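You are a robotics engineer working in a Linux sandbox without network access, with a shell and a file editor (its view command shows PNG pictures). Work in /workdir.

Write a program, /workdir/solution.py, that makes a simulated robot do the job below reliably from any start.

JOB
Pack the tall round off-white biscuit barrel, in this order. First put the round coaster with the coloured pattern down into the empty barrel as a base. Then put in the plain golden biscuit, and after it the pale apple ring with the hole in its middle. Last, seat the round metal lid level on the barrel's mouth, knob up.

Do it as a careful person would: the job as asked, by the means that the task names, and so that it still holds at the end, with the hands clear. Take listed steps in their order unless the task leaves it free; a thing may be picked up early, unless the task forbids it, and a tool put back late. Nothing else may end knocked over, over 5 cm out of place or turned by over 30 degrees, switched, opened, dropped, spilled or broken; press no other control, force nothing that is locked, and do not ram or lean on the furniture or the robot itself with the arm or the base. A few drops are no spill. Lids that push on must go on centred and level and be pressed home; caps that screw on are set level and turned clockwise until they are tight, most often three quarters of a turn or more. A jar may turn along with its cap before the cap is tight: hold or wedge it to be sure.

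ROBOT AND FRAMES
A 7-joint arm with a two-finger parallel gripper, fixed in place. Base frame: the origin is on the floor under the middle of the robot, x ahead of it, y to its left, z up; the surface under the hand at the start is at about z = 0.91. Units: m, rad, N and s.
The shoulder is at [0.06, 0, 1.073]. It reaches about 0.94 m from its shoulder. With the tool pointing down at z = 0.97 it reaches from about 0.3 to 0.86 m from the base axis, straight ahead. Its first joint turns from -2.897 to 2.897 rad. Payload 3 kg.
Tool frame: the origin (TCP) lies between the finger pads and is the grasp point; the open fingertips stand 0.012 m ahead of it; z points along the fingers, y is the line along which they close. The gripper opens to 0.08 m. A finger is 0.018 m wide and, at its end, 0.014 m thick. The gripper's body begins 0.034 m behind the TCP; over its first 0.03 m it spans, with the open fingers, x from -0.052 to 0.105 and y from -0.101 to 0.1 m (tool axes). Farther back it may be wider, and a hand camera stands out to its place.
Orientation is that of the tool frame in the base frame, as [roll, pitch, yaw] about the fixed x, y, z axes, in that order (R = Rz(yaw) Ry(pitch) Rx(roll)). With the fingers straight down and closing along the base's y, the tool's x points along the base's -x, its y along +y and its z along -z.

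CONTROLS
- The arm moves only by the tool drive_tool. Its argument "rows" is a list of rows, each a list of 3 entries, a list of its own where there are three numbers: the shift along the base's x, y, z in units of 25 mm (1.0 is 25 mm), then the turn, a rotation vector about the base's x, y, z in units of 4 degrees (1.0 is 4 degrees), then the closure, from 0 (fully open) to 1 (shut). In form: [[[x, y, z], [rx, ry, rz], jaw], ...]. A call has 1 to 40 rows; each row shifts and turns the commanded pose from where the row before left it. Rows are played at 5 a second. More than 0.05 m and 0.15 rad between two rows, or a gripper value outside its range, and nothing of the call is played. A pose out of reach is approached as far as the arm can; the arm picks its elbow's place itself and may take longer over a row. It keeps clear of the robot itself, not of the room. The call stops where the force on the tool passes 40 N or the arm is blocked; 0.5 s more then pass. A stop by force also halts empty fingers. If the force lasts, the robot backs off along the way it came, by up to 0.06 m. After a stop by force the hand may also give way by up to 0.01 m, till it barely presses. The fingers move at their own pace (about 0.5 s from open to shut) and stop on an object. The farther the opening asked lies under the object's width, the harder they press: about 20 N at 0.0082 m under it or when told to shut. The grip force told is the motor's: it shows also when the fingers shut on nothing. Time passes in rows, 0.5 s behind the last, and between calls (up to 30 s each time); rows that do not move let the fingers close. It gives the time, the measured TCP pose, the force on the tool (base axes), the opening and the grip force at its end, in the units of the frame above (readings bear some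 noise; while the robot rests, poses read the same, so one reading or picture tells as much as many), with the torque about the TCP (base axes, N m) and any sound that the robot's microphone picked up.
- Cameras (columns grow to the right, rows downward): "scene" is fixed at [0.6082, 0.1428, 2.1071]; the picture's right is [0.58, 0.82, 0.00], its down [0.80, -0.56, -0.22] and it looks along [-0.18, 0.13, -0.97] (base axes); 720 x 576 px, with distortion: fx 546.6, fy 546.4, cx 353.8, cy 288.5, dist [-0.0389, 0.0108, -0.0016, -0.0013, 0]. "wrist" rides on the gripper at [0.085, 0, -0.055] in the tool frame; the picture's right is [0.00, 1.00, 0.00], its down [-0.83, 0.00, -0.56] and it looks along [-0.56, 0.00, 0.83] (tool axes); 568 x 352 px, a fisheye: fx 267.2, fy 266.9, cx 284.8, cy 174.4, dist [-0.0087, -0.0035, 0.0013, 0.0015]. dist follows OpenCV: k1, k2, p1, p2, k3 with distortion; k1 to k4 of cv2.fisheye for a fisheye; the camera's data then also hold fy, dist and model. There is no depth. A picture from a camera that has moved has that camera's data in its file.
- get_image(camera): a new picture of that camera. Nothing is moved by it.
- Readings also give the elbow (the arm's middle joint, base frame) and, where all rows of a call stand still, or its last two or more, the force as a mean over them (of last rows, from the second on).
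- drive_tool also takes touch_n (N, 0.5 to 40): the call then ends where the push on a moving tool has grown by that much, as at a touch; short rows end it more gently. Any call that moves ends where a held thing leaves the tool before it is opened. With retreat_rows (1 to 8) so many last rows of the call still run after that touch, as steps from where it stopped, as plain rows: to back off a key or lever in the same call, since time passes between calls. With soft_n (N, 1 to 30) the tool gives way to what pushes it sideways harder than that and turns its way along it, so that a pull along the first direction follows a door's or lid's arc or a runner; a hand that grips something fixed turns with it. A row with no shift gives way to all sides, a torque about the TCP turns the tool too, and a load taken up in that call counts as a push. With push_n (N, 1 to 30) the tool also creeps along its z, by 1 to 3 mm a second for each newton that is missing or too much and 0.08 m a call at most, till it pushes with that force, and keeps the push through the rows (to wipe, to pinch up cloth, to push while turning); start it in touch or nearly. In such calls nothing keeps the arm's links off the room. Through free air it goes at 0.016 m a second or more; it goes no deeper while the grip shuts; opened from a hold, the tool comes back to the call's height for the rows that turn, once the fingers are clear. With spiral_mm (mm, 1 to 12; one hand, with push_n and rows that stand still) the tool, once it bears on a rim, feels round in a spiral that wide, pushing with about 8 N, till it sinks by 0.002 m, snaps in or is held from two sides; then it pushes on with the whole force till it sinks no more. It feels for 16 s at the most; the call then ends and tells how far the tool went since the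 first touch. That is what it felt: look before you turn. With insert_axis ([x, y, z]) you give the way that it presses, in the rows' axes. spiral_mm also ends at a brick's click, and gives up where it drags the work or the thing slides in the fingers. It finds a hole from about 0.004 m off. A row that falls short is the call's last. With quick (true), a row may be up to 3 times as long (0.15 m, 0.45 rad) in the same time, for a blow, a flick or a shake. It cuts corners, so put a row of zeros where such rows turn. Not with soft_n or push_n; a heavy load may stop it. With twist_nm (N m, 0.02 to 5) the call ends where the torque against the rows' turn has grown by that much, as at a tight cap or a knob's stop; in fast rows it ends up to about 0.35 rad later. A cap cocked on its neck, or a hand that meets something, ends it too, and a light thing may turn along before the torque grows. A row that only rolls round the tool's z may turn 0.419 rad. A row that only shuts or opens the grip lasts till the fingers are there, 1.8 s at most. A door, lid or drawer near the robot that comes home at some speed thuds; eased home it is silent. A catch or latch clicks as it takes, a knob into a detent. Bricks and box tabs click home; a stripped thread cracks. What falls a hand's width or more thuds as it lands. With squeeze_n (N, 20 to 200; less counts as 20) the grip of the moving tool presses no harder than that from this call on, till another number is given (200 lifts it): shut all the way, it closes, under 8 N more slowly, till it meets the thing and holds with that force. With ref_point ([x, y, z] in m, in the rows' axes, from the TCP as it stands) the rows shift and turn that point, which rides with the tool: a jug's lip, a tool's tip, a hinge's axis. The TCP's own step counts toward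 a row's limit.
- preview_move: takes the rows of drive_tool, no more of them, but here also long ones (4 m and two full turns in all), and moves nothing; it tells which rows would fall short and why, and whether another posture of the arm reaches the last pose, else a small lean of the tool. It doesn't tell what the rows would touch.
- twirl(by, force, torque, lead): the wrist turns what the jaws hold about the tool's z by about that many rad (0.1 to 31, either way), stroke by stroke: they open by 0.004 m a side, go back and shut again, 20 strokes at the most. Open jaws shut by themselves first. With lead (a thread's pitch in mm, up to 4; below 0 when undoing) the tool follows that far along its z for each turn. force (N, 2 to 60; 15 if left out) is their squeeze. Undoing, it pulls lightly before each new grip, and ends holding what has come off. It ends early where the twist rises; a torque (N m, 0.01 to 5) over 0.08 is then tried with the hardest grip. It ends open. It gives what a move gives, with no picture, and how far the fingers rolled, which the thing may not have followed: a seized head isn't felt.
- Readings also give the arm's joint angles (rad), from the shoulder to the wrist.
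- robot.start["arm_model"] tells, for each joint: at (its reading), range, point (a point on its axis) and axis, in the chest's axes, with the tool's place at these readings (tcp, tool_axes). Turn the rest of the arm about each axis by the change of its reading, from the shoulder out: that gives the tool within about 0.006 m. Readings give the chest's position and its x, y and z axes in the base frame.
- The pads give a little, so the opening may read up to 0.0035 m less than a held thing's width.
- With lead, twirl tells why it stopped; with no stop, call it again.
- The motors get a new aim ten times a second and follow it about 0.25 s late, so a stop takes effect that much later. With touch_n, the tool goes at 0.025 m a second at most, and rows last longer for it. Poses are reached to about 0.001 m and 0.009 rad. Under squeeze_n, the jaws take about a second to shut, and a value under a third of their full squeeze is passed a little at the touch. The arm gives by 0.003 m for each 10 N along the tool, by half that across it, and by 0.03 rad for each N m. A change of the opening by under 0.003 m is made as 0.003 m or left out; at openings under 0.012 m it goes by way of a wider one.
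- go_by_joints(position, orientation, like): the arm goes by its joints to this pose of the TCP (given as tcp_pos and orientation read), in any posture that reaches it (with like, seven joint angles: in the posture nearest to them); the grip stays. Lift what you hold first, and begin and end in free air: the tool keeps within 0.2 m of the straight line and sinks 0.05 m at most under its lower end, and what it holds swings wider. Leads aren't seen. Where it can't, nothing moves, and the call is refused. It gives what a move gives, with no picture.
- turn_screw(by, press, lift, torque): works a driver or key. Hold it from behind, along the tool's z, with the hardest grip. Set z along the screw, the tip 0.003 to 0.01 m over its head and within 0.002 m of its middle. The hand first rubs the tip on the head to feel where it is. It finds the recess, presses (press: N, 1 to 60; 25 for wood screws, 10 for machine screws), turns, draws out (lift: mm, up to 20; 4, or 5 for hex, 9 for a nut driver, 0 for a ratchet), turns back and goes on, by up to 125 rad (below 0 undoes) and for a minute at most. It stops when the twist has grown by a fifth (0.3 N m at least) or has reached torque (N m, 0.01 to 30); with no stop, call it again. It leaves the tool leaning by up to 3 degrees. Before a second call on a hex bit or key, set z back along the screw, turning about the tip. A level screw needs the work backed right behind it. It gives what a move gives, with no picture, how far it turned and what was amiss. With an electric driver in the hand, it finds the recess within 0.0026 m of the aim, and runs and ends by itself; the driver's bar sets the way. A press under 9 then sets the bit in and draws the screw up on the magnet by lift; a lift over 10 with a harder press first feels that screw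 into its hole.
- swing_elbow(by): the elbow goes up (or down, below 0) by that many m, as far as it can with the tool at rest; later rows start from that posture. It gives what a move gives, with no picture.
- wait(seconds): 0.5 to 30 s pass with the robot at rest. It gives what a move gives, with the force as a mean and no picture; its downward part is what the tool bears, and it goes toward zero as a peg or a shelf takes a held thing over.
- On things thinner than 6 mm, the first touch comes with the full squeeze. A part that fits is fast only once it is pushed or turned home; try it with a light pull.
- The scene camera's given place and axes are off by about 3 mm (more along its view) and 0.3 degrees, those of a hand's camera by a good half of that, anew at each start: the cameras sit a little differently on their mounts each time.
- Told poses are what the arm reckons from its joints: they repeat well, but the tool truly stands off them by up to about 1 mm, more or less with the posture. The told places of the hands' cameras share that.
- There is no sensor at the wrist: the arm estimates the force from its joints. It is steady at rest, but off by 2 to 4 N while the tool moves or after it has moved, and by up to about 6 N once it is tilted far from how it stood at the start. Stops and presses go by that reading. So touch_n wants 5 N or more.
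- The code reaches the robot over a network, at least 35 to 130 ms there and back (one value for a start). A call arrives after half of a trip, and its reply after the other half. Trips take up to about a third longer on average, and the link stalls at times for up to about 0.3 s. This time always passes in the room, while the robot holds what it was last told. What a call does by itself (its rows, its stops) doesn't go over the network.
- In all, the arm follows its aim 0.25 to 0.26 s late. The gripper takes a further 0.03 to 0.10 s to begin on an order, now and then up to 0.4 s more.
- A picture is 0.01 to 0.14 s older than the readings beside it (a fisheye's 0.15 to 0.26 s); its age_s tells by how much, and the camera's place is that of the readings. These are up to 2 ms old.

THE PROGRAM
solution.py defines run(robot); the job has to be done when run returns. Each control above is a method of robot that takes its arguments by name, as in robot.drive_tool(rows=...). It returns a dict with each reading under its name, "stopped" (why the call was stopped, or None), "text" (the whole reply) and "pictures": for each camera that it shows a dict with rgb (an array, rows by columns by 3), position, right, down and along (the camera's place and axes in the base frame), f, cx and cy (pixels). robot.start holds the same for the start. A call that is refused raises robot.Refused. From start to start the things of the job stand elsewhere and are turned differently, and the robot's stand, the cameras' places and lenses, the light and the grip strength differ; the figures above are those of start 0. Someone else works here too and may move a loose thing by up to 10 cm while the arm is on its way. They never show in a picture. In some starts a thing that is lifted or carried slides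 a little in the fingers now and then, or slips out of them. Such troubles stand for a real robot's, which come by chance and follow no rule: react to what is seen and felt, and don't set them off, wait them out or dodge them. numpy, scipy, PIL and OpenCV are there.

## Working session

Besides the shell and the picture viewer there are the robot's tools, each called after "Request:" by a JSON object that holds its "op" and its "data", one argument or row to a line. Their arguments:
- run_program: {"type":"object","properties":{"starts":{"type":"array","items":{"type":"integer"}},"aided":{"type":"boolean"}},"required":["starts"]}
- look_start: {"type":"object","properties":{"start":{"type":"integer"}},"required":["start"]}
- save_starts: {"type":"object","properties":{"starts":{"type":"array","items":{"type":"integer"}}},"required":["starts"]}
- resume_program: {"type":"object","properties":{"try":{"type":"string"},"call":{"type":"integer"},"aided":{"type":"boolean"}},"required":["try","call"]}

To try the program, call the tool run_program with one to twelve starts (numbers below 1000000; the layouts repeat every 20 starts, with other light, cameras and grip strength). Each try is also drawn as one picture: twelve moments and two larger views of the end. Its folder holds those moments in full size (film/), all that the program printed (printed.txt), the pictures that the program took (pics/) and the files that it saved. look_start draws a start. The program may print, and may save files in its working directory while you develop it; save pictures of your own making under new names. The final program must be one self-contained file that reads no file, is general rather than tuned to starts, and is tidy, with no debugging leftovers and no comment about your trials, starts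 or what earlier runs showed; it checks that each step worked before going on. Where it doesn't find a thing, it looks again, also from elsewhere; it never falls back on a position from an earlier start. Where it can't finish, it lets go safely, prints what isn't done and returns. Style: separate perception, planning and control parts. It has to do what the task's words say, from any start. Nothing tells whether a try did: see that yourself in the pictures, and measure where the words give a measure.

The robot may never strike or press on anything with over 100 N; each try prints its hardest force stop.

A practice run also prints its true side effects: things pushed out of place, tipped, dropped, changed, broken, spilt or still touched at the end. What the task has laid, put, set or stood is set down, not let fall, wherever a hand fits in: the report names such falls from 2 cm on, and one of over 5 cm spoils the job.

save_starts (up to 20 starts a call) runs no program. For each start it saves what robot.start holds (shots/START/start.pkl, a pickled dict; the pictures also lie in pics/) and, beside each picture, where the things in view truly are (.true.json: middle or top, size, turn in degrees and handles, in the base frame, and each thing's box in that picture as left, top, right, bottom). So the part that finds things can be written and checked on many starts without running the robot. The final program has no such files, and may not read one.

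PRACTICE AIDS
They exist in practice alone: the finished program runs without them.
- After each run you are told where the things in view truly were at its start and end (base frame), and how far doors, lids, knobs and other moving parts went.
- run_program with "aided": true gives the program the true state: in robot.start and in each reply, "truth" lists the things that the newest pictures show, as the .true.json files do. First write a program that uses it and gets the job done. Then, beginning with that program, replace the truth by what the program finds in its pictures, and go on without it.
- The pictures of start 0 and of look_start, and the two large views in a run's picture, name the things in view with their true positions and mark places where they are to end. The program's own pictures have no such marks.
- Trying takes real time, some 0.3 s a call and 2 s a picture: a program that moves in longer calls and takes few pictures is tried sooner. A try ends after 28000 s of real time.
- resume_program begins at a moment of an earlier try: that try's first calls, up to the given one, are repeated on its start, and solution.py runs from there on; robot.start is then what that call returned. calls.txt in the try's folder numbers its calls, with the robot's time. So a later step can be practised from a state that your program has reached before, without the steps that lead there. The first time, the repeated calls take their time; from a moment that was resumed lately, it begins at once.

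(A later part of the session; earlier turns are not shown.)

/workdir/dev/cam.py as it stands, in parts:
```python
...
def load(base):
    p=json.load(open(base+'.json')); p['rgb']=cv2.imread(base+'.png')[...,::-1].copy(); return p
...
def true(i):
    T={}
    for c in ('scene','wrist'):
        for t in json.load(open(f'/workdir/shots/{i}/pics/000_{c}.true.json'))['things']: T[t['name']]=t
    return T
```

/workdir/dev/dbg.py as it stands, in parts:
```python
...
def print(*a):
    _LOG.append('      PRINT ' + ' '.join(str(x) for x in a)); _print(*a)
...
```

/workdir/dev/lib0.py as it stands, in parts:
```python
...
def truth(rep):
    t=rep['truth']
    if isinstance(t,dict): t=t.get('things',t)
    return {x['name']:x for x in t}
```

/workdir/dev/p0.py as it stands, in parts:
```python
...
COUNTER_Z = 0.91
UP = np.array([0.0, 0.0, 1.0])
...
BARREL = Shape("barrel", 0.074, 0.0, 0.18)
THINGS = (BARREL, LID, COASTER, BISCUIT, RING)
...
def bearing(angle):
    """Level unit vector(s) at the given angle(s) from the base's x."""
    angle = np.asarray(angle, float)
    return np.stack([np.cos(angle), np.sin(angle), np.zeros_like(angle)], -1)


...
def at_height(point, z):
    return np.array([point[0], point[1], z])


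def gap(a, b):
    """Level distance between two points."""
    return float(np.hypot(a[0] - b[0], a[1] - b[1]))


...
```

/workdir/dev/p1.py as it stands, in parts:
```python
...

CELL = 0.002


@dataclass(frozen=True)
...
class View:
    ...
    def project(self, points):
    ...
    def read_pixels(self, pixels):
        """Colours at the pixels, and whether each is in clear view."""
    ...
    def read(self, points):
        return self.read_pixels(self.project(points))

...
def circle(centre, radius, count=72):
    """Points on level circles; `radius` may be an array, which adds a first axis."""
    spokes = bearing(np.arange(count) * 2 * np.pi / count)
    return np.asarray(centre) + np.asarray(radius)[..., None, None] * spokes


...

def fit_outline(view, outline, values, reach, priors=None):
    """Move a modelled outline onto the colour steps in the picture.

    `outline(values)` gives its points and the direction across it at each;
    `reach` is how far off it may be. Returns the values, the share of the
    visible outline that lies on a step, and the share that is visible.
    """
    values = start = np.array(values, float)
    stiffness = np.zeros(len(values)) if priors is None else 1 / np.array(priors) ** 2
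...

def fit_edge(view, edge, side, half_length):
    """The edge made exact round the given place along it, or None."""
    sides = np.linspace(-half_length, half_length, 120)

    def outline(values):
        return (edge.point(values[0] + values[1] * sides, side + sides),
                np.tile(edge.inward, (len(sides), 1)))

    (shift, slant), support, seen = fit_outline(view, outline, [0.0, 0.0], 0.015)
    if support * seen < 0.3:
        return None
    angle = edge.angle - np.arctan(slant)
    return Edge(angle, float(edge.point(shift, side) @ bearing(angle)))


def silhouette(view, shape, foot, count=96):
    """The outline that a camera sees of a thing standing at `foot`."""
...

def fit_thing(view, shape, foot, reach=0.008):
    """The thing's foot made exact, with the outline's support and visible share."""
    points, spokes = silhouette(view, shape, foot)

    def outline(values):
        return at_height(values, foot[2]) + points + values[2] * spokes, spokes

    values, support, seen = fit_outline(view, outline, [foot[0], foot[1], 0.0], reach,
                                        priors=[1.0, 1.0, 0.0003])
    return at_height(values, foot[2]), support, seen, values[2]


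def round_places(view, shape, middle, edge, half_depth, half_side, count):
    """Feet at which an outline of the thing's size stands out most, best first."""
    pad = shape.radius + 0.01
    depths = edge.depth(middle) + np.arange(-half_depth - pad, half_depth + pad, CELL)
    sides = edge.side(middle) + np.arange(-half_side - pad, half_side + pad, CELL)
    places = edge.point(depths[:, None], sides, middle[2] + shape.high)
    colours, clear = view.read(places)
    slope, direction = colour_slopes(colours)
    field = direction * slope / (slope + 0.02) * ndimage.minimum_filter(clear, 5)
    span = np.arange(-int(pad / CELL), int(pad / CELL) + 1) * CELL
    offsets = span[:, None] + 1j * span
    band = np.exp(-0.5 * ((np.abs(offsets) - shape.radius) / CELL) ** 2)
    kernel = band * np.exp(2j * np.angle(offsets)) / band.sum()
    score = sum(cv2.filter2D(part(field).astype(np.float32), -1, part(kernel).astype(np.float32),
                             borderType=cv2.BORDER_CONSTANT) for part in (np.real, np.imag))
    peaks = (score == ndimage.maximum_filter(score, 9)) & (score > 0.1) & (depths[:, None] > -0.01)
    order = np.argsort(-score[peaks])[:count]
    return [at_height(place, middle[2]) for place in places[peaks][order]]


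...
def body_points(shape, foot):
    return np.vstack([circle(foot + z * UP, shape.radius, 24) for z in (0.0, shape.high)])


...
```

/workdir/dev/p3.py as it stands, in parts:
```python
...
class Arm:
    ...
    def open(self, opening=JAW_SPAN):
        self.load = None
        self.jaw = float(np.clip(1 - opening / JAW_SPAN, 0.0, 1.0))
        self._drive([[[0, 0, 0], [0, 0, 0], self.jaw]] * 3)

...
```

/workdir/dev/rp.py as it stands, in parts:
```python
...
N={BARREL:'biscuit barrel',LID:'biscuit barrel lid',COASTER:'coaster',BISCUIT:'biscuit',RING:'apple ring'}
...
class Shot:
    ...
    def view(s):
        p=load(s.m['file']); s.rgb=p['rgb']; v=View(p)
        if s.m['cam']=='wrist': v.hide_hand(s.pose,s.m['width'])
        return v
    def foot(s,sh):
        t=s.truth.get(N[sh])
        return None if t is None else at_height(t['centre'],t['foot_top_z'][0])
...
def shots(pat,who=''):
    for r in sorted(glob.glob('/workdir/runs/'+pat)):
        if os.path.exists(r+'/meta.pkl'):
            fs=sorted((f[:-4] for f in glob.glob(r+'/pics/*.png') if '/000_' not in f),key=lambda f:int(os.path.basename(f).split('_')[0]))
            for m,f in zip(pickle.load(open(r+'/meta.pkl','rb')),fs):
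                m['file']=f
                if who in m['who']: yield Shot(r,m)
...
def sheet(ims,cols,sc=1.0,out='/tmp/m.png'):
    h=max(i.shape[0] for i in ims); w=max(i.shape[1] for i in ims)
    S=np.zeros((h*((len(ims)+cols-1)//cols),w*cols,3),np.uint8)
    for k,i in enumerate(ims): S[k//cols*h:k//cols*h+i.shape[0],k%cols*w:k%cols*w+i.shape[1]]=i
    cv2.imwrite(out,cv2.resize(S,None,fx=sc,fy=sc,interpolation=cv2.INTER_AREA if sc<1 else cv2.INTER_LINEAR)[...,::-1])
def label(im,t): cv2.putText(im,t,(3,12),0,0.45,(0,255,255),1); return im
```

View /tmp/m.png

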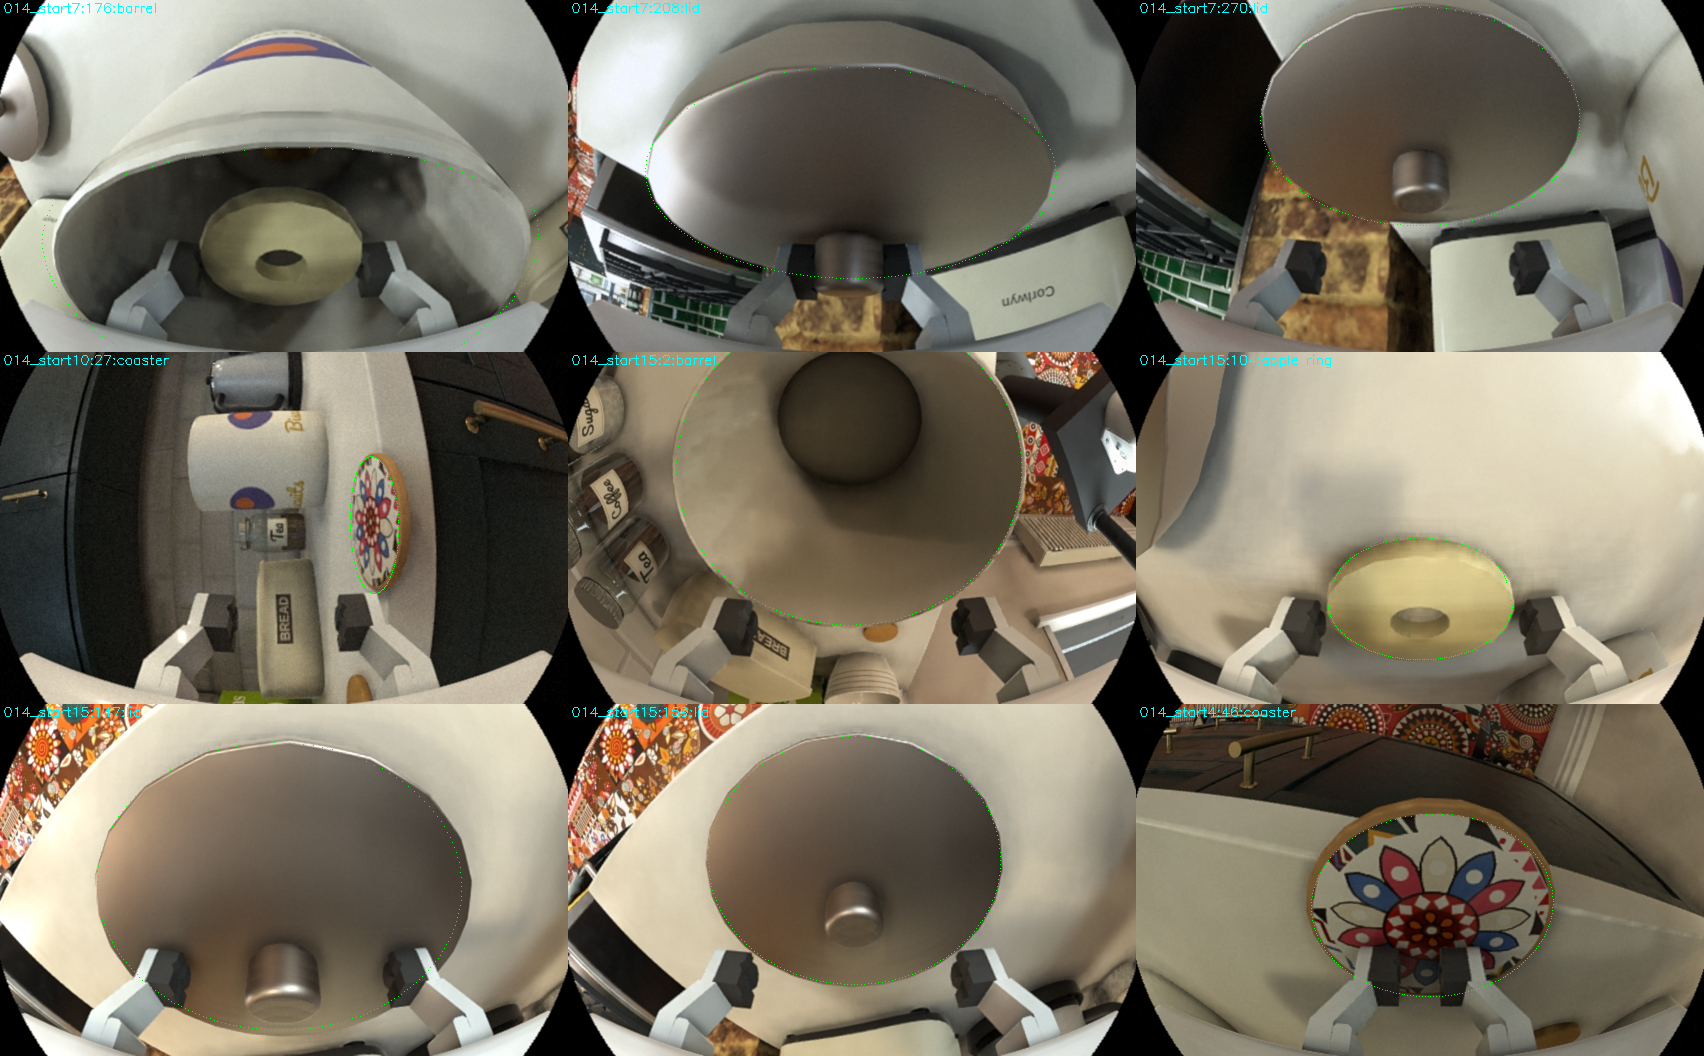

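```bash
cd /workdir/dev && python3 - <<'E'
import re
s=open('p1.py').read()
a=s.index('def fit_outline'); b=s.index('def fit_edge')
s=s[:a]+'''def steps_across(view, pixels, normals, window):
    """Along each normal, the colour step that is likeliest to be the outline.

    Returns its offset in pixels, how far it can be trusted, and what is in view.
    """
    extent = np.ceil(2 * window.max()) + 3
    offsets = np.arange(-extent, extent + 0.1, 0.5)
    colours, clear = view.read_pixels(pixels[:, None] + offsets[:, None] * normals[:, None])
    steps = np.linalg.norm(ndimage.gaussian_filter(colours, (0.7, 1.6, 0), (0, 1, 0)), axis=-1)
    clear = ndimage.minimum_filter1d(clear, 7, axis=1)
    strength = clear * steps ** 2 / (steps ** 2 + FAINT_STEP ** 2)
    merit = (strength * np.exp(-0.5 * (offsets / window[:, None]) ** 2))[:, 1:-1]
    merit *= (steps[:, 1:-1] >= steps[:, :-2]) & (steps[:, 1:-1] >= steps[:, 2:])
    rows, peak = np.arange(len(pixels)), merit.argmax(1) + 1
    before, top, after = (steps[rows, peak + k] for k in (-1, 0, 1))
    between = np.clip(0.25 * (after - before) / (2 * top - before - after + 1e-9), -0.5, 0.5)
    seen = clear[:, len(offsets) // 2]
    return offsets[peak] + between, seen * strength[rows, peak], seen


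def fit_outline(view, outline, values, reach, priors):
    """Move a modelled outline onto the colour steps in the picture.

    `outline(values)` gives its points and the direction across it at each;
    `reach` is how far off it may be, `priors` how far each value may stray.
    Returns the values, the share of the visible outline that lies on a step,
    and the share that is visible.
    """
    values = start = np.array(values, float)
    stiffness = 1 / np.array(priors) ** 2
    for span in np.geomspace(reach, 0.0015, 5):
        points, across = outline(values)
        pixels = view.project(points)
        along = view.project(points + 1e-4 * np.cross(UP, across)) - pixels
        normals = along[:, ::-1] * [1, -1] / np.linalg.norm(along, axis=1, keepdims=True)
        per_metre = np.abs(((view.project(points + 1e-4 * across) - pixels) * normals).sum(1)) / 1e-4
        window = np.clip(span * per_metre, 1.5, 30.0)
        found, trust, seen = steps_across(view, pixels, normals, window)
        if seen.sum() < 12:
            return values, 0.0, seen.mean()
        slopes = np.stack([((view.project(outline(values + 1e-4 * nudge)[0]) - pixels) * normals).sum(1)
                           for nudge in np.eye(len(values))], 1) / 1e-4
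        change = np.zeros(len(values))
        for scale in (1.0, 0.7, 0.5, 0.4, 0.4):
            spread = np.maximum(scale * window, 0.8)
            weights = trust / (1 + ((found - slopes @ change) / spread) ** 2) ** 2 / spread
            normal = slopes.T @ (weights[:, None] * slopes) + np.diag(stiffness)
            change = np.linalg.solve(normal, slopes.T @ (weights * found) + stiffness * (start - values))
        values = values + change
    on_step = np.abs(found - slopes @ change) < np.maximum(0.0012 * per_metre, 1.0)
    return values, float((trust * on_step).sum() / seen.sum()), float(seen.mean())


'''+s[b:]
s=s.replace("CELL = 0.002\n","CELL = 0.002\nFAINT_STEP = 0.008\n",1)
s=s.replace("fit_outline(view, outline, [0.0, 0.0], 0.015)","fit_outline(view, outline, [0.0, 0.0], 0.015, [0.05, 0.2])")
a=s.index('def fit_thing'); b=s.index('def round_places')
s=s[:a]+'''def fit_thing(view, shape, foot, reach=0.008):
    """The thing's foot made exact, with the outline's support and visible share.

    The height is fitted too, as it takes up the error in the camera's own.
    """
    points, spokes = silhouette(view, shape, foot)
    return fit_outline(view, lambda values: (values + points, spokes), foot, reach, [0.05, 0.05, 0.002])


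'''+s[b:]
open('p1.py','w').write(s)
E
cat > t9.py <<'E'
exec(open('rp.py').read())
# accuracy of close fits: residuals in the tool frame, per run
rng=np.random.default_rng(0); R=[]
pat=sys.argv[1] if len(sys.argv)>1 else '01[24]*'
for s in shots(pat):
    if s.m['cam']!='wrist': continue
    v=s.view(); w='>'.join(s.who.split('>')[-3:-1])
    for sh in THINGS:
        f=s.foot(sh)
        if f is None or f[2]>0.912 or s.truth[N[sh]].get('tilt',0)>3: continue
        if gap(f,s.pose.point)>0.09: continue
        res=[]
        for k in range(3):
            g=at_height(f+(0.005 if k else 0)*bearing(rng.uniform(0,7)),COUNTER_Z)
            q,sup,seen=fit_thing(v,sh,g)[:3]; res.append((q-f,sup,seen))
        neg=max(fit_thing(v,sh,f+rng.uniform(0.03,0.08)*bearing(rng.uniform(0,7)))[1] for k in range(2))
        R.append((os.path.basename(s.run),s.n,w,sh.name,np.array([r[0]@s.pose.axes*1000 for r in res]),np.array([r[1] for r in res]),res[0][2],neg))
pickle.dump(R,open('/tmp/R.pkl','wb'))
np.set_printoptions(precision=1)
for run in sorted({r[0] for r in R}):
    rr=[r for r in R if r[0]==run]; m=np.median([r[4][0] for r in rr],0); print(run,'offset',m)
    for key in sorted({(r[3],r[2]) for r in rr}):
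        x=[r for r in rr if (r[3],r[2])==key]; e=np.vstack([r[4] for r in x])-m; sup=np.concatenate([r[5] for r in x])
        print('  %-10s %-32s n%2d'%(*key,len(x)),'med',np.median(e,0),'max',np.abs(e).max(0),'sup %.2f..%.2f seen %.2f neg %.2f'%(sup.min(),np.median(sup),min(r[6] for r in x),max(r[7] for r in x)))
E
python3 t9.py
```

```text
012_start1 offset [ 0.2  0.7 -1.2]
  apple ring locate>overlook                  n 1 med [ 0.3 -0.6  0.1] max [0.3 0.6 0.1] sup 0.93..0.93 seen 1.00 neg 0.14
  apple ring take_from_above>recheck          n 1 med [-0.1 -0.2 -0.7] max [0.1 0.2 0.7] sup 0.92..0.92 seen 0.88 neg 0.44
  apple ring touch_down>recheck               n 1 med [-0.3 -0.1 -0.4] max [0.3 0.2 0.4] sup 0.93..0.93 seen 1.00 neg 0.49
  barrel     _run_code>close_barrel           n 3 med [ 3.2 -0.3 -1. ] max [5.8 6.5 5.3] sup 0.41..0.51 seen 0.80 neg 0.50
  barrel     close_barrel>centre_over_barrel  n 1 med [-1.   0.6 -0.6] max [1.6 0.8 1.7] sup 0.87..0.89 seen 0.98 neg 0.47
  barrel     drop_in>centre_over_barrel       n 3 med [-0.4 -0.3  0.2] max [2.3 1.6 1.4] sup 0.76..0.77 seen 0.81 neg 0.49
  barrel     drop_in>recheck                  n 3 med [ 0.6  0.2 -0.6] max [5.1 5.  1.8] sup 0.69..0.86 seen 0.42 neg 0.76
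  barrel     is_inside>centre_over_barrel     n 3 med [-1.8 -0.3 -0.2] max [2.4 0.9 1.5] sup 0.87..0.91 seen 0.65 neg 0.51
  biscuit    locate>overlook                  n 1 med [-1.6  0.9  5.4] max [1.7 0.9 5.4] sup 0.99..0.99 seen 1.00 neg 0.45
  biscuit    take_from_above>recheck          n 1 med [-3.1  0.4  0.8] max [3.1 0.4 0.8] sup 0.99..0.99 seen 1.00 neg 0.35
  biscuit    touch_down>recheck               n 1 med [-2.7  0.2  1.7] max [2.7 0.2 1.7] sup 0.99..0.99 seen 1.00 neg 0.53
  coaster    fetch_coaster>recheck            n 1 med [-3.9  1.9  4.2] max [4.  1.9 4.2] sup 0.85..0.85 seen 0.92 neg 0.38
  coaster    locate>overlook                  n 3 med [-0.4 -0.1  4.3] max [4.7 6.1 5.4] sup 0.55..0.75 seen 0.88 neg 0.55
  coaster    perch_coaster>recheck            n 1 med [-3.2 -1.2  1.7] max [3.2 1.2 1.7] sup 0.94..0.95 seen 0.75 neg 0.52
  coaster    touch_down>recheck               n 2 med [-2.  -1.4  2.4] max [3.1 5.  2.5] sup 0.81..0.96 seen 0.77 neg 0.62
  lid        _run_code>close_barrel           n 1 med [ 0.4 -0.1 -1.1] max [0.4 0.1 1.1] sup 0.94..0.94 seen 0.77 neg 0.44
  lid        locate>overlook                  n 2 med [-0.7 -0.3  1.7] max [1.2 0.7 2.1] sup 0.99..0.99 seen 1.00 neg 0.32
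  lid        take_from_above>recheck          n 1 med [-0.  0. -1.] max [0. 0. 1.] sup 0.93..0.93 seen 0.80 neg 0.45
  lid        touch_down>recheck               n 1 med [-0.3  0.6 -0. ] max [0.3 0.6 0.1] sup 0.87..0.87 seen 0.94 neg 0.47
014_start10 offset [0.4 0.5 2.9]
  barrel     read_floor>centre_over_barrel    n 2 med [ 0.9 -0.3 -1.5] max [2.6 2.7 2.4] sup 0.67..0.95 seen 0.73 neg 0.40
  coaster    fetch_coaster>recheck            n 6 med [-3.9  3.1  5.4] max [10.3  5.7 12.6] sup 0.61..0.77 seen 0.92 neg 0.59
  coaster    locate>overlook                  n 7 med [ 1.9 -1.  -4.1] max [6.5 4.1 4.4] sup 0.53..0.79 seen 1.00 neg 0.61
  coaster    perch_coaster>recheck            n 1 med [-3.   0.1  1.1] max [5.1 1.4 2.6] sup 0.88..0.98 seen 0.76 neg 0.39
  coaster    touch_down>recheck               n 1 med [-3.   0.5  1.9] max [3.2 0.8 1.9] sup 0.94..0.94 seen 0.79 neg 0.30
014_start15 offset [ 0.8  0.7 -3.1]
  apple ring locate>overlook                  n 2 med [-0.4 -0.3  2.3] max [0.5 0.8 2.4] sup 0.93..0.93 seen 1.00 neg 0.13
  apple ring take_from_above>recheck          n 2 med [ 0.9  0.5 -1.3] max [1.1 0.5 1.3] sup 0.94..0.94 seen 0.83 neg 0.25
  apple ring touch_down>recheck               n 2 med [ 0.9  0.5 -0.7] max [1.  0.5 1. ] sup 0.95..0.95 seen 1.00 neg 0.15
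  barrel     close_barrel>centre_over_barrel  n 6 med [-0.6  0.7 -0.4] max [1.1 2.  1.4] sup 0.75..0.85 seen 0.98 neg 0.32
  barrel     drop_in>centre_over_barrel       n 3 med [ 1.6 -0.2  1. ] max [2.7 2.  1.1] sup 0.60..0.76 seen 0.81 neg 0.34
  barrel     drop_in>recheck                  n 2 med [ 2.1  0.5 -0.4] max [2.7 2.  0.4] sup 0.82..0.85 seen 0.43 neg 0.52
  barrel     locate>overlook                  n 2 med [ 1.1  0.7 -0.5] max [1.3 0.9 1. ] sup 0.79..0.79 seen 1.00 neg 0.26
  barrel     read_floor>centre_over_barrel    n 6 med [-0.3 -1.4 -0.2] max [1.6 1.9 1.9] sup 0.85..0.93 seen 0.66 neg 0.43
  biscuit    locate>overlook                  n 1 med [-1.9  0.6  6.7] max [1.9 0.6 6.7] sup 0.99..0.99 seen 1.00 neg 0.08
  biscuit    take_from_above>recheck          n 1 med [-2.   0.   1.5] max [2.  0.  1.5] sup 0.99..0.99 seen 1.00 neg 0.46
  biscuit    touch_down>recheck               n 1 med [-1.8  0.1  1.3] max [1.8 0.1 1.3] sup 0.99..0.99 seen 1.00 neg 0.22
  coaster    fetch_coaster>recheck            n 2 med [-5.4  2.8  9.4] max [ 7.5  4.2 14.2] sup 0.75..0.85 seen 0.83 neg 0.49
  coaster    locate>overlook                  n 3 med [ 1.3 -1.8  3.1] max [4.2 3.3 5. ] sup 0.63..0.74 seen 1.00 neg 0.47
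  coaster    perch_coaster>recheck            n 1 med [-0.1  0.5  1.9] max [1.5 2.3 2.2] sup 0.81..0.88 seen 0.74 neg 0.35
  coaster    touch_down>recheck               n 1 med [ 0.  -0.2  1.5] max [4.5 2.6 6.1] sup 0.83..0.84 seen 0.79 neg 0.46
  lid        locate>overlook                  n 6 med [-0.8 -1.2  2.5] max [2.  2.9 3.4] sup 0.99..0.99 seen 1.00 neg 0.22
  lid        take_from_above>recheck          n 4 med [ 1.1  0.  -1.1] max [1.2 0.2 1.2] sup 0.95..0.96 seen 0.79 neg 0.30
  lid        touch_down>recheck               n 6 med [ 0.7  0.2 -0.6] max [0.8 0.4 1.1] sup 0.98..0.98 seen 0.89 neg 0.27
014_start4 offset [-1.6  0.7  2.5]
  barrel     read_floor>centre_over_barrel    n 3 med [ 3.  -1.1 -2.4] max [4.  4.3 3. ] sup 0.78..0.91 seen 0.71 neg 0.42
  coaster    locate>overlook                  n12 med [ 3.7 -0.9 -2.8] max [6.5 3.3 4.4] sup 0.50..0.68 seen 1.00 neg 0.59
  coaster    perch_coaster>recheck            n12 med [-0.2 -0.6  0.1] max [5.8 2.1 1.9] sup 0.68..0.95 seen 0.72 neg 0.59
  coaster    touch_down>recheck               n12 med [ 0.1 -0.4  0.4] max [5.1 2.  3.3] sup 0.58..0.92 seen 0.78 neg 0.62
014_start7 offset [-0.8 -1.8  2.1]
  apple ring locate>overlook                  n 1 med [ 0.1 -1.1  0.1] max [0.1 1.1 0.2] sup 0.82..0.83 seen 1.00 neg 0.11
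  apple ring take_from_above>recheck          n 1 med [-0.8 -0.3 -0.2] max [0.8 0.3 0.2] sup 0.97..0.97 seen 1.00 neg 0.42
  apple ring touch_down>recheck               n 1 med [-1.  -0.6  0.1] max [1.  0.6 0.2] sup 0.82..0.95 seen 1.00 neg 0.25
  barrel     close_barrel>centre_over_barrel  n 6 med [-0.4  0.5  0.2] max [2.2 1.5 1.5] sup 0.63..0.79 seen 0.80 neg 0.37
  barrel     drop_in>centre_over_barrel       n 4 med [-0.  -0.7  1.4] max [1.9 1.  2.8] sup 0.66..0.72 seen 0.81 neg 0.35
  barrel     drop_in>recheck                  n 4 med [ 0.2 -0.5 -0.1] max [4.2 1.6 2.6] sup 0.40..0.79 seen 0.45 neg 0.47
  barrel     read_floor>centre_over_barrel    n 8 med [1.8 0.6 0. ] max [4.4 4.2 4.9] sup 0.57..0.81 seen 0.65 neg 0.57
  barrel     seat_lid>gauge_lid               n 5 med [ 2.1 -0.3 -3.8] max [4.8 4.5 8.9] sup 0.26..0.32 seen 0.81 neg 0.22
  biscuit    locate>overlook                  n 2 med [-2.  -0.1  3.7] max [2.1 0.9 4.4] sup 0.66..0.83 seen 1.00 neg 0.27
  biscuit    take_from_above>recheck          n 1 med [-3.3 -0.8  2.4] max [3.3 0.8 2.4] sup 0.99..0.99 seen 1.00 neg 0.29
  biscuit    touch_down>recheck               n 1 med [-3.1 -0.8  3. ] max [3.1 0.8 3. ] sup 0.75..0.99 seen 1.00 neg 0.14
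  coaster    fetch_coaster>recheck            n 2 med [ 2.5  2.6 -7.4] max [3.7 2.8 8.8] sup 0.62..0.67 seen 0.85 neg 0.41
  coaster    locate>overlook                  n 7 med [ 2. -1. -3.] max [6.7 4.7 4.6] sup 0.40..0.62 seen 1.00 neg 0.52
  coaster    perch_coaster>recheck            n 3 med [0.2 0.4 1.1] max [5.5 3.4 3.3] sup 0.79..0.96 seen 0.72 neg 0.43
  coaster    read_floor>centre_over_barrel    n 3 med [-1.6  0.1 -1.9] max [7.3 6.3 2.7] sup 0.19..0.21 seen 1.00 neg 0.21
  coaster    touch_down>recheck               n 3 med [-3.  -0.4  2.6] max [4.4 1.7 3.7] sup 0.78..0.94 seen 0.81 neg 0.49
  lid        close_barrel>recheck             n 2 med [-0.7 -0.3 -0. ] max [1.1 0.6 0.1] sup 0.83..0.84 seen 0.81 neg 0.47
  lid        take_from_above>recheck          n 2 med [-0.8  0.3  0.1] max [7.2 7.  6. ] sup 0.39..0.76 seen 0.81 neg 0.41
  lid        touch_down>recheck               n 5 med [-0.4 -0.5  0.6] max [6.4 4.9 8. ] sup 0.37..0.88 seen 0.92 neg 0.33
```

```bash
cd /workdir/dev && cat > t10.py <<'E'
exec(open('rp.py').read())
# zoomed crops round a thing with the fitted outline
name,who,pat=sys.argv[1:4]; step=int(sys.argv[4]) if len(sys.argv)>4 else 1
sh=[x for x in THINGS if x.name==name][0]; ims=[]
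for s in list(s for s in shots(pat,who) if s.m['cam']=='wrist' and s.foot(sh) is not None and s.foot(sh)[2]<0.912 and gap(s.foot(sh),s.pose.point)<0.09)[::step][:12]:
    v=s.view(); f=s.foot(sh); q,sup,seen=fit_thing(v,sh,f)
    u=v.project(body_points(sh,f)[24:]); c=(u.max(0)+u.min(0))/2; h=(u.max(0)-u.min(0)).max()*0.65; k=380/(2*h)
    M=np.array([[k,0,190-k*c[0]],[0,k,190-k*c[1]]]); im=cv2.warpAffine(s.rgb,M,(380,380),flags=cv2.INTER_CUBIC)
    for p in v.project(q+silhouette(v,sh,q)[0])*k+M[:,2]: cv2.circle(im,tuple(np.round(p).astype(int).tolist()),1,(0,255,0),-1)
    ims.append(label(im,s.tag+' %.2f '%sup+str(np.round((q-f)@s.pose.axes*1000,1))))
sheet(ims,4)
E
python3 t10.py coaster overlook '01[24]*' 3
```

```text
(no output)
```

View /tmp/m.png

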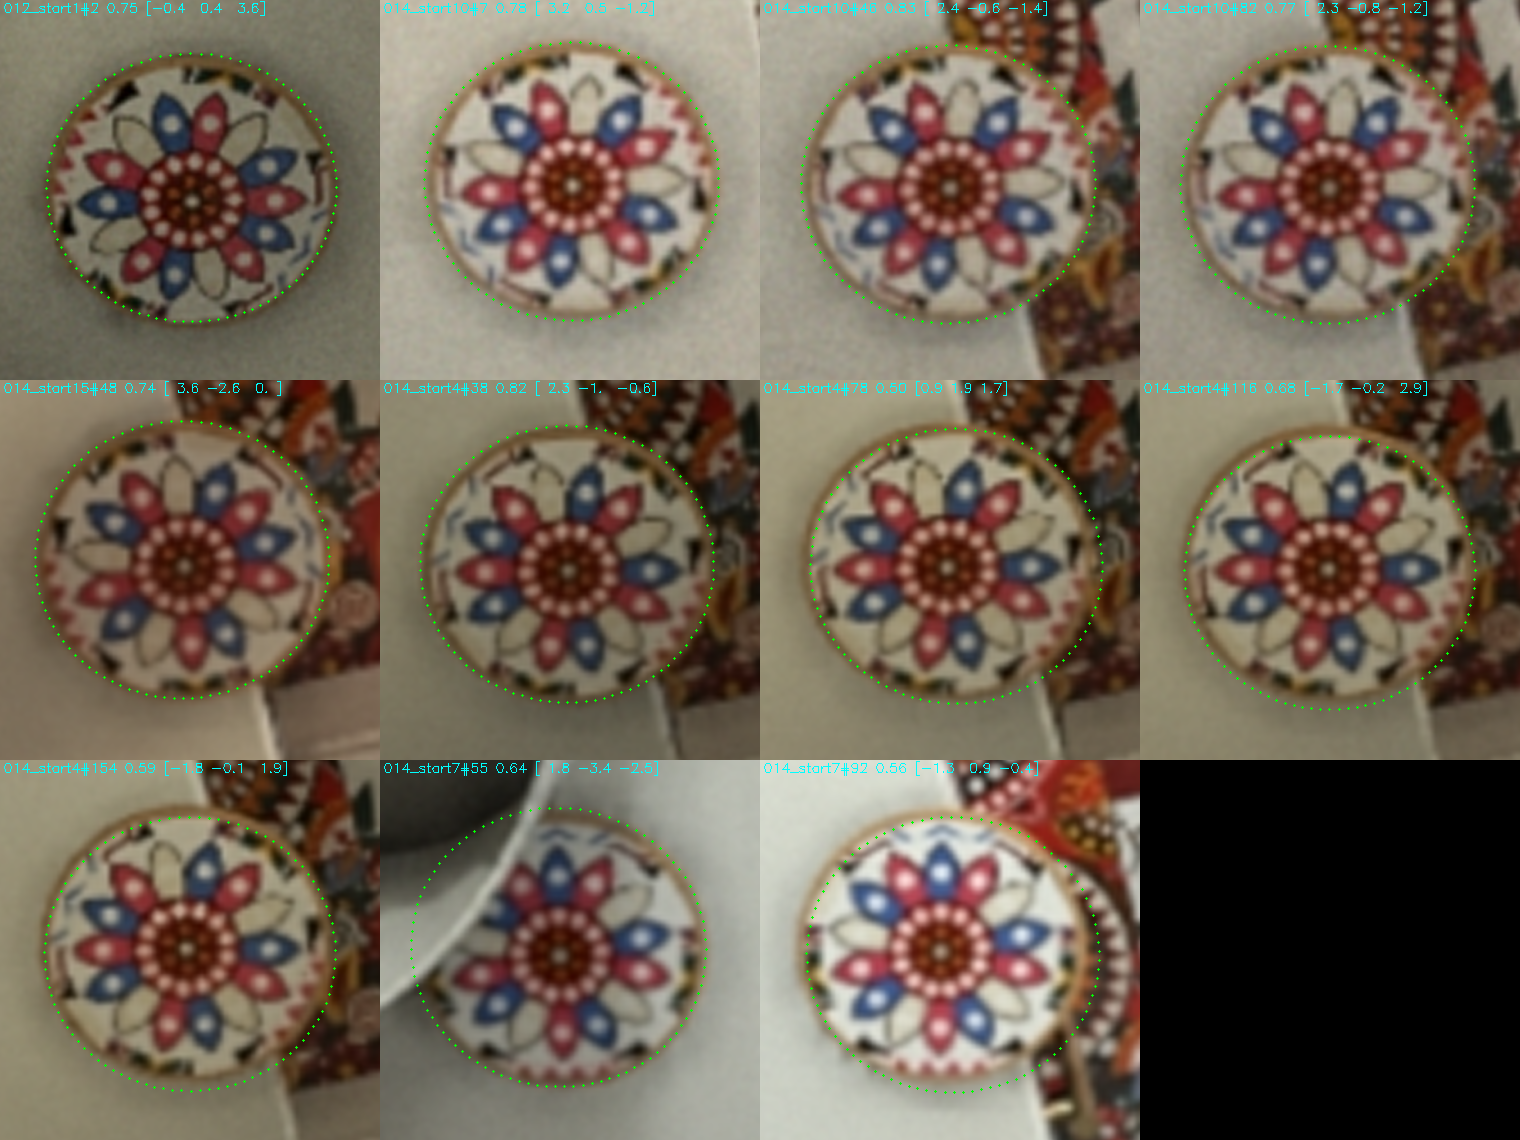

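```bash
cd /workdir/dev && python3 t10.py barrel centre_over '01[24]*' 4
```

```text
(no output)
```

View /tmp/m.png

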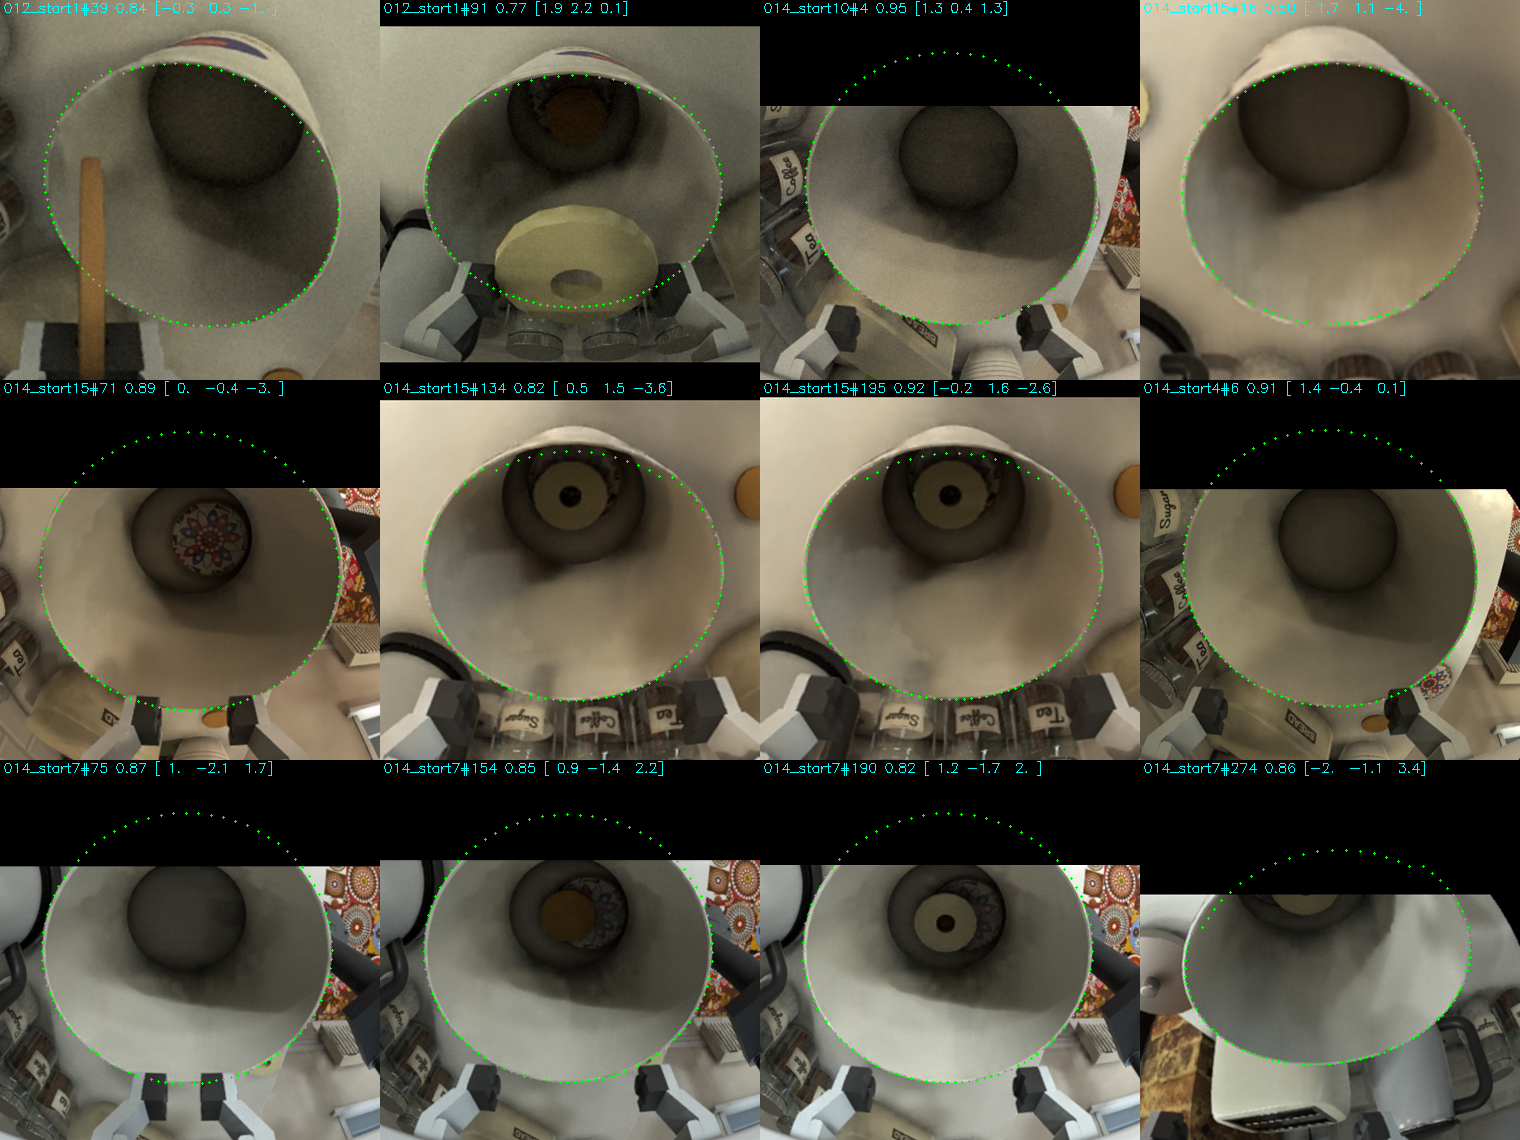

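```bash
cd /workdir/dev && cat > t11.py <<'E'
exec(open('rp.py').read())
ims=[]
for spec in ('012_start1:91','014_start15:134','014_start15:16','014_start7:154','014_start10:4','014_start7:274','014_start7:176'):
    pat,n=spec.split(':'); s=[s for s in shots(pat) if s.n==int(n)][0]
    v=s.view(); f=s.foot(BARREL)
    def outline(x): 
        sp=circle(np.zeros(3),1.0,96); return x+0.073*sp+0.18*UP,sp
    q,sup,seen=fit_outline(v,outline,f,0.008,[.05,.05,.002]); print(spec,(q-f)@s.pose.axes*1000,sup)
    a=s.pose.heading+np.linspace(-np.pi,np.pi,1200)
    P=q+0.18*UP+np.arange(0.065,0.081,0.0001)[:,None,None]*bearing(a)
    im=cv2.remap(s.rgb,v.project(P).astype(np.float32),None,cv2.INTER_CUBIC)
    for r in (50,90): im[r,::12]=(255,0,0)
    ims.append(label(im,spec))
sheet(ims,1)
E
python3 t11.py; grep -o '"name": "biscuit barrel[^}]*}' /workdir/shots/0/pics/000_scene.true.json | head; python3 -c "
import json
for t in json.load(open('/workdir/shots/0/pics/000_scene.true.json'))['things']: print(t)"
```

```text
012_start1:91 [ 0.525  0.902 -2.88 ] 0.7231286855844351
014_start15:134 [ 1.465  1.498 -5.064] 0.8799277772294715
014_start15:16 [-0.288  0.646 -3.861] 0.7684249877929688
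014_start7:154 [ 1.537 -1.375  0.945] 0.8460866610209147
014_start10:4 [1.771 0.112 0.412] 0.9600123015927596
014_start7:274 [-1.478 -1.488  1.878] 0.8876435911500609
014_start7:176 [-1.592 -2.32   0.935] 0.9290189288911366
"name": "biscuit barrel", "centre": [0.468, 0.468, 1.0], "size": [0.148, 0.148, 0.18], "yaw": 36.0, "tilt": 0, "foot_top_z": [0.91, 1.09], "box": [401, 219, 485, 310]}
"name": "biscuit barrel lid", "centre": [0.728, 0.1, 0.934], "size": [0.154, 0.154, 0.048], "yaw": 45.0, "tilt": 0, "foot_top_z": [0.91, 0.958], "handles": [[0.728, 0.1, 0.949]], "box": [331, 437, 406, 516]}
{'name': 'coaster', 'centre': [0.263, 0.52, 0.913], 'size': [0.092, 0.092, 0.006], 'yaw': 60.0, 'tilt': 0, 'foot_top_z': [0.91, 0.916], 'box': [379, 176, 419, 213]}
{'name': 'biscuit barrel', 'centre': [0.468, 0.468, 1.0], 'size': [0.148, 0.148, 0.18], 'yaw': 36.0, 'tilt': 0, 'foot_top_z': [0.91, 1.09], 'box': [401, 219, 485, 310]}
{'name': 'biscuit', 'centre': [0.236, 0.652, 0.914], 'size': [0.062, 0.062, 0.008], 'yaw': -120.0, 'tilt': 0, 'foot_top_z': [0.91, 0.918], 'box': [424, 144, 450, 169]}
{'name': 'apple ring', 'centre': [0.556, 0.173, 0.914], 'size': [0.07, 0.067, 0.008], 'yaw': 19.0, 'tilt': 0, 'foot_top_z': [0.91, 0.918], 'box': [333, 370, 366, 403]}
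{'name': 'biscuit barrel lid', 'centre': [0.728, 0.1, 0.934], 'size': [0.154, 0.154, 0.048], 'yaw': 45.0, 'tilt': 0, 'foot_top_z': [0.91, 0.958], 'handles': [[0.728, 0.1, 0.949]], 'box': [331, 437, 406, 516]}
```

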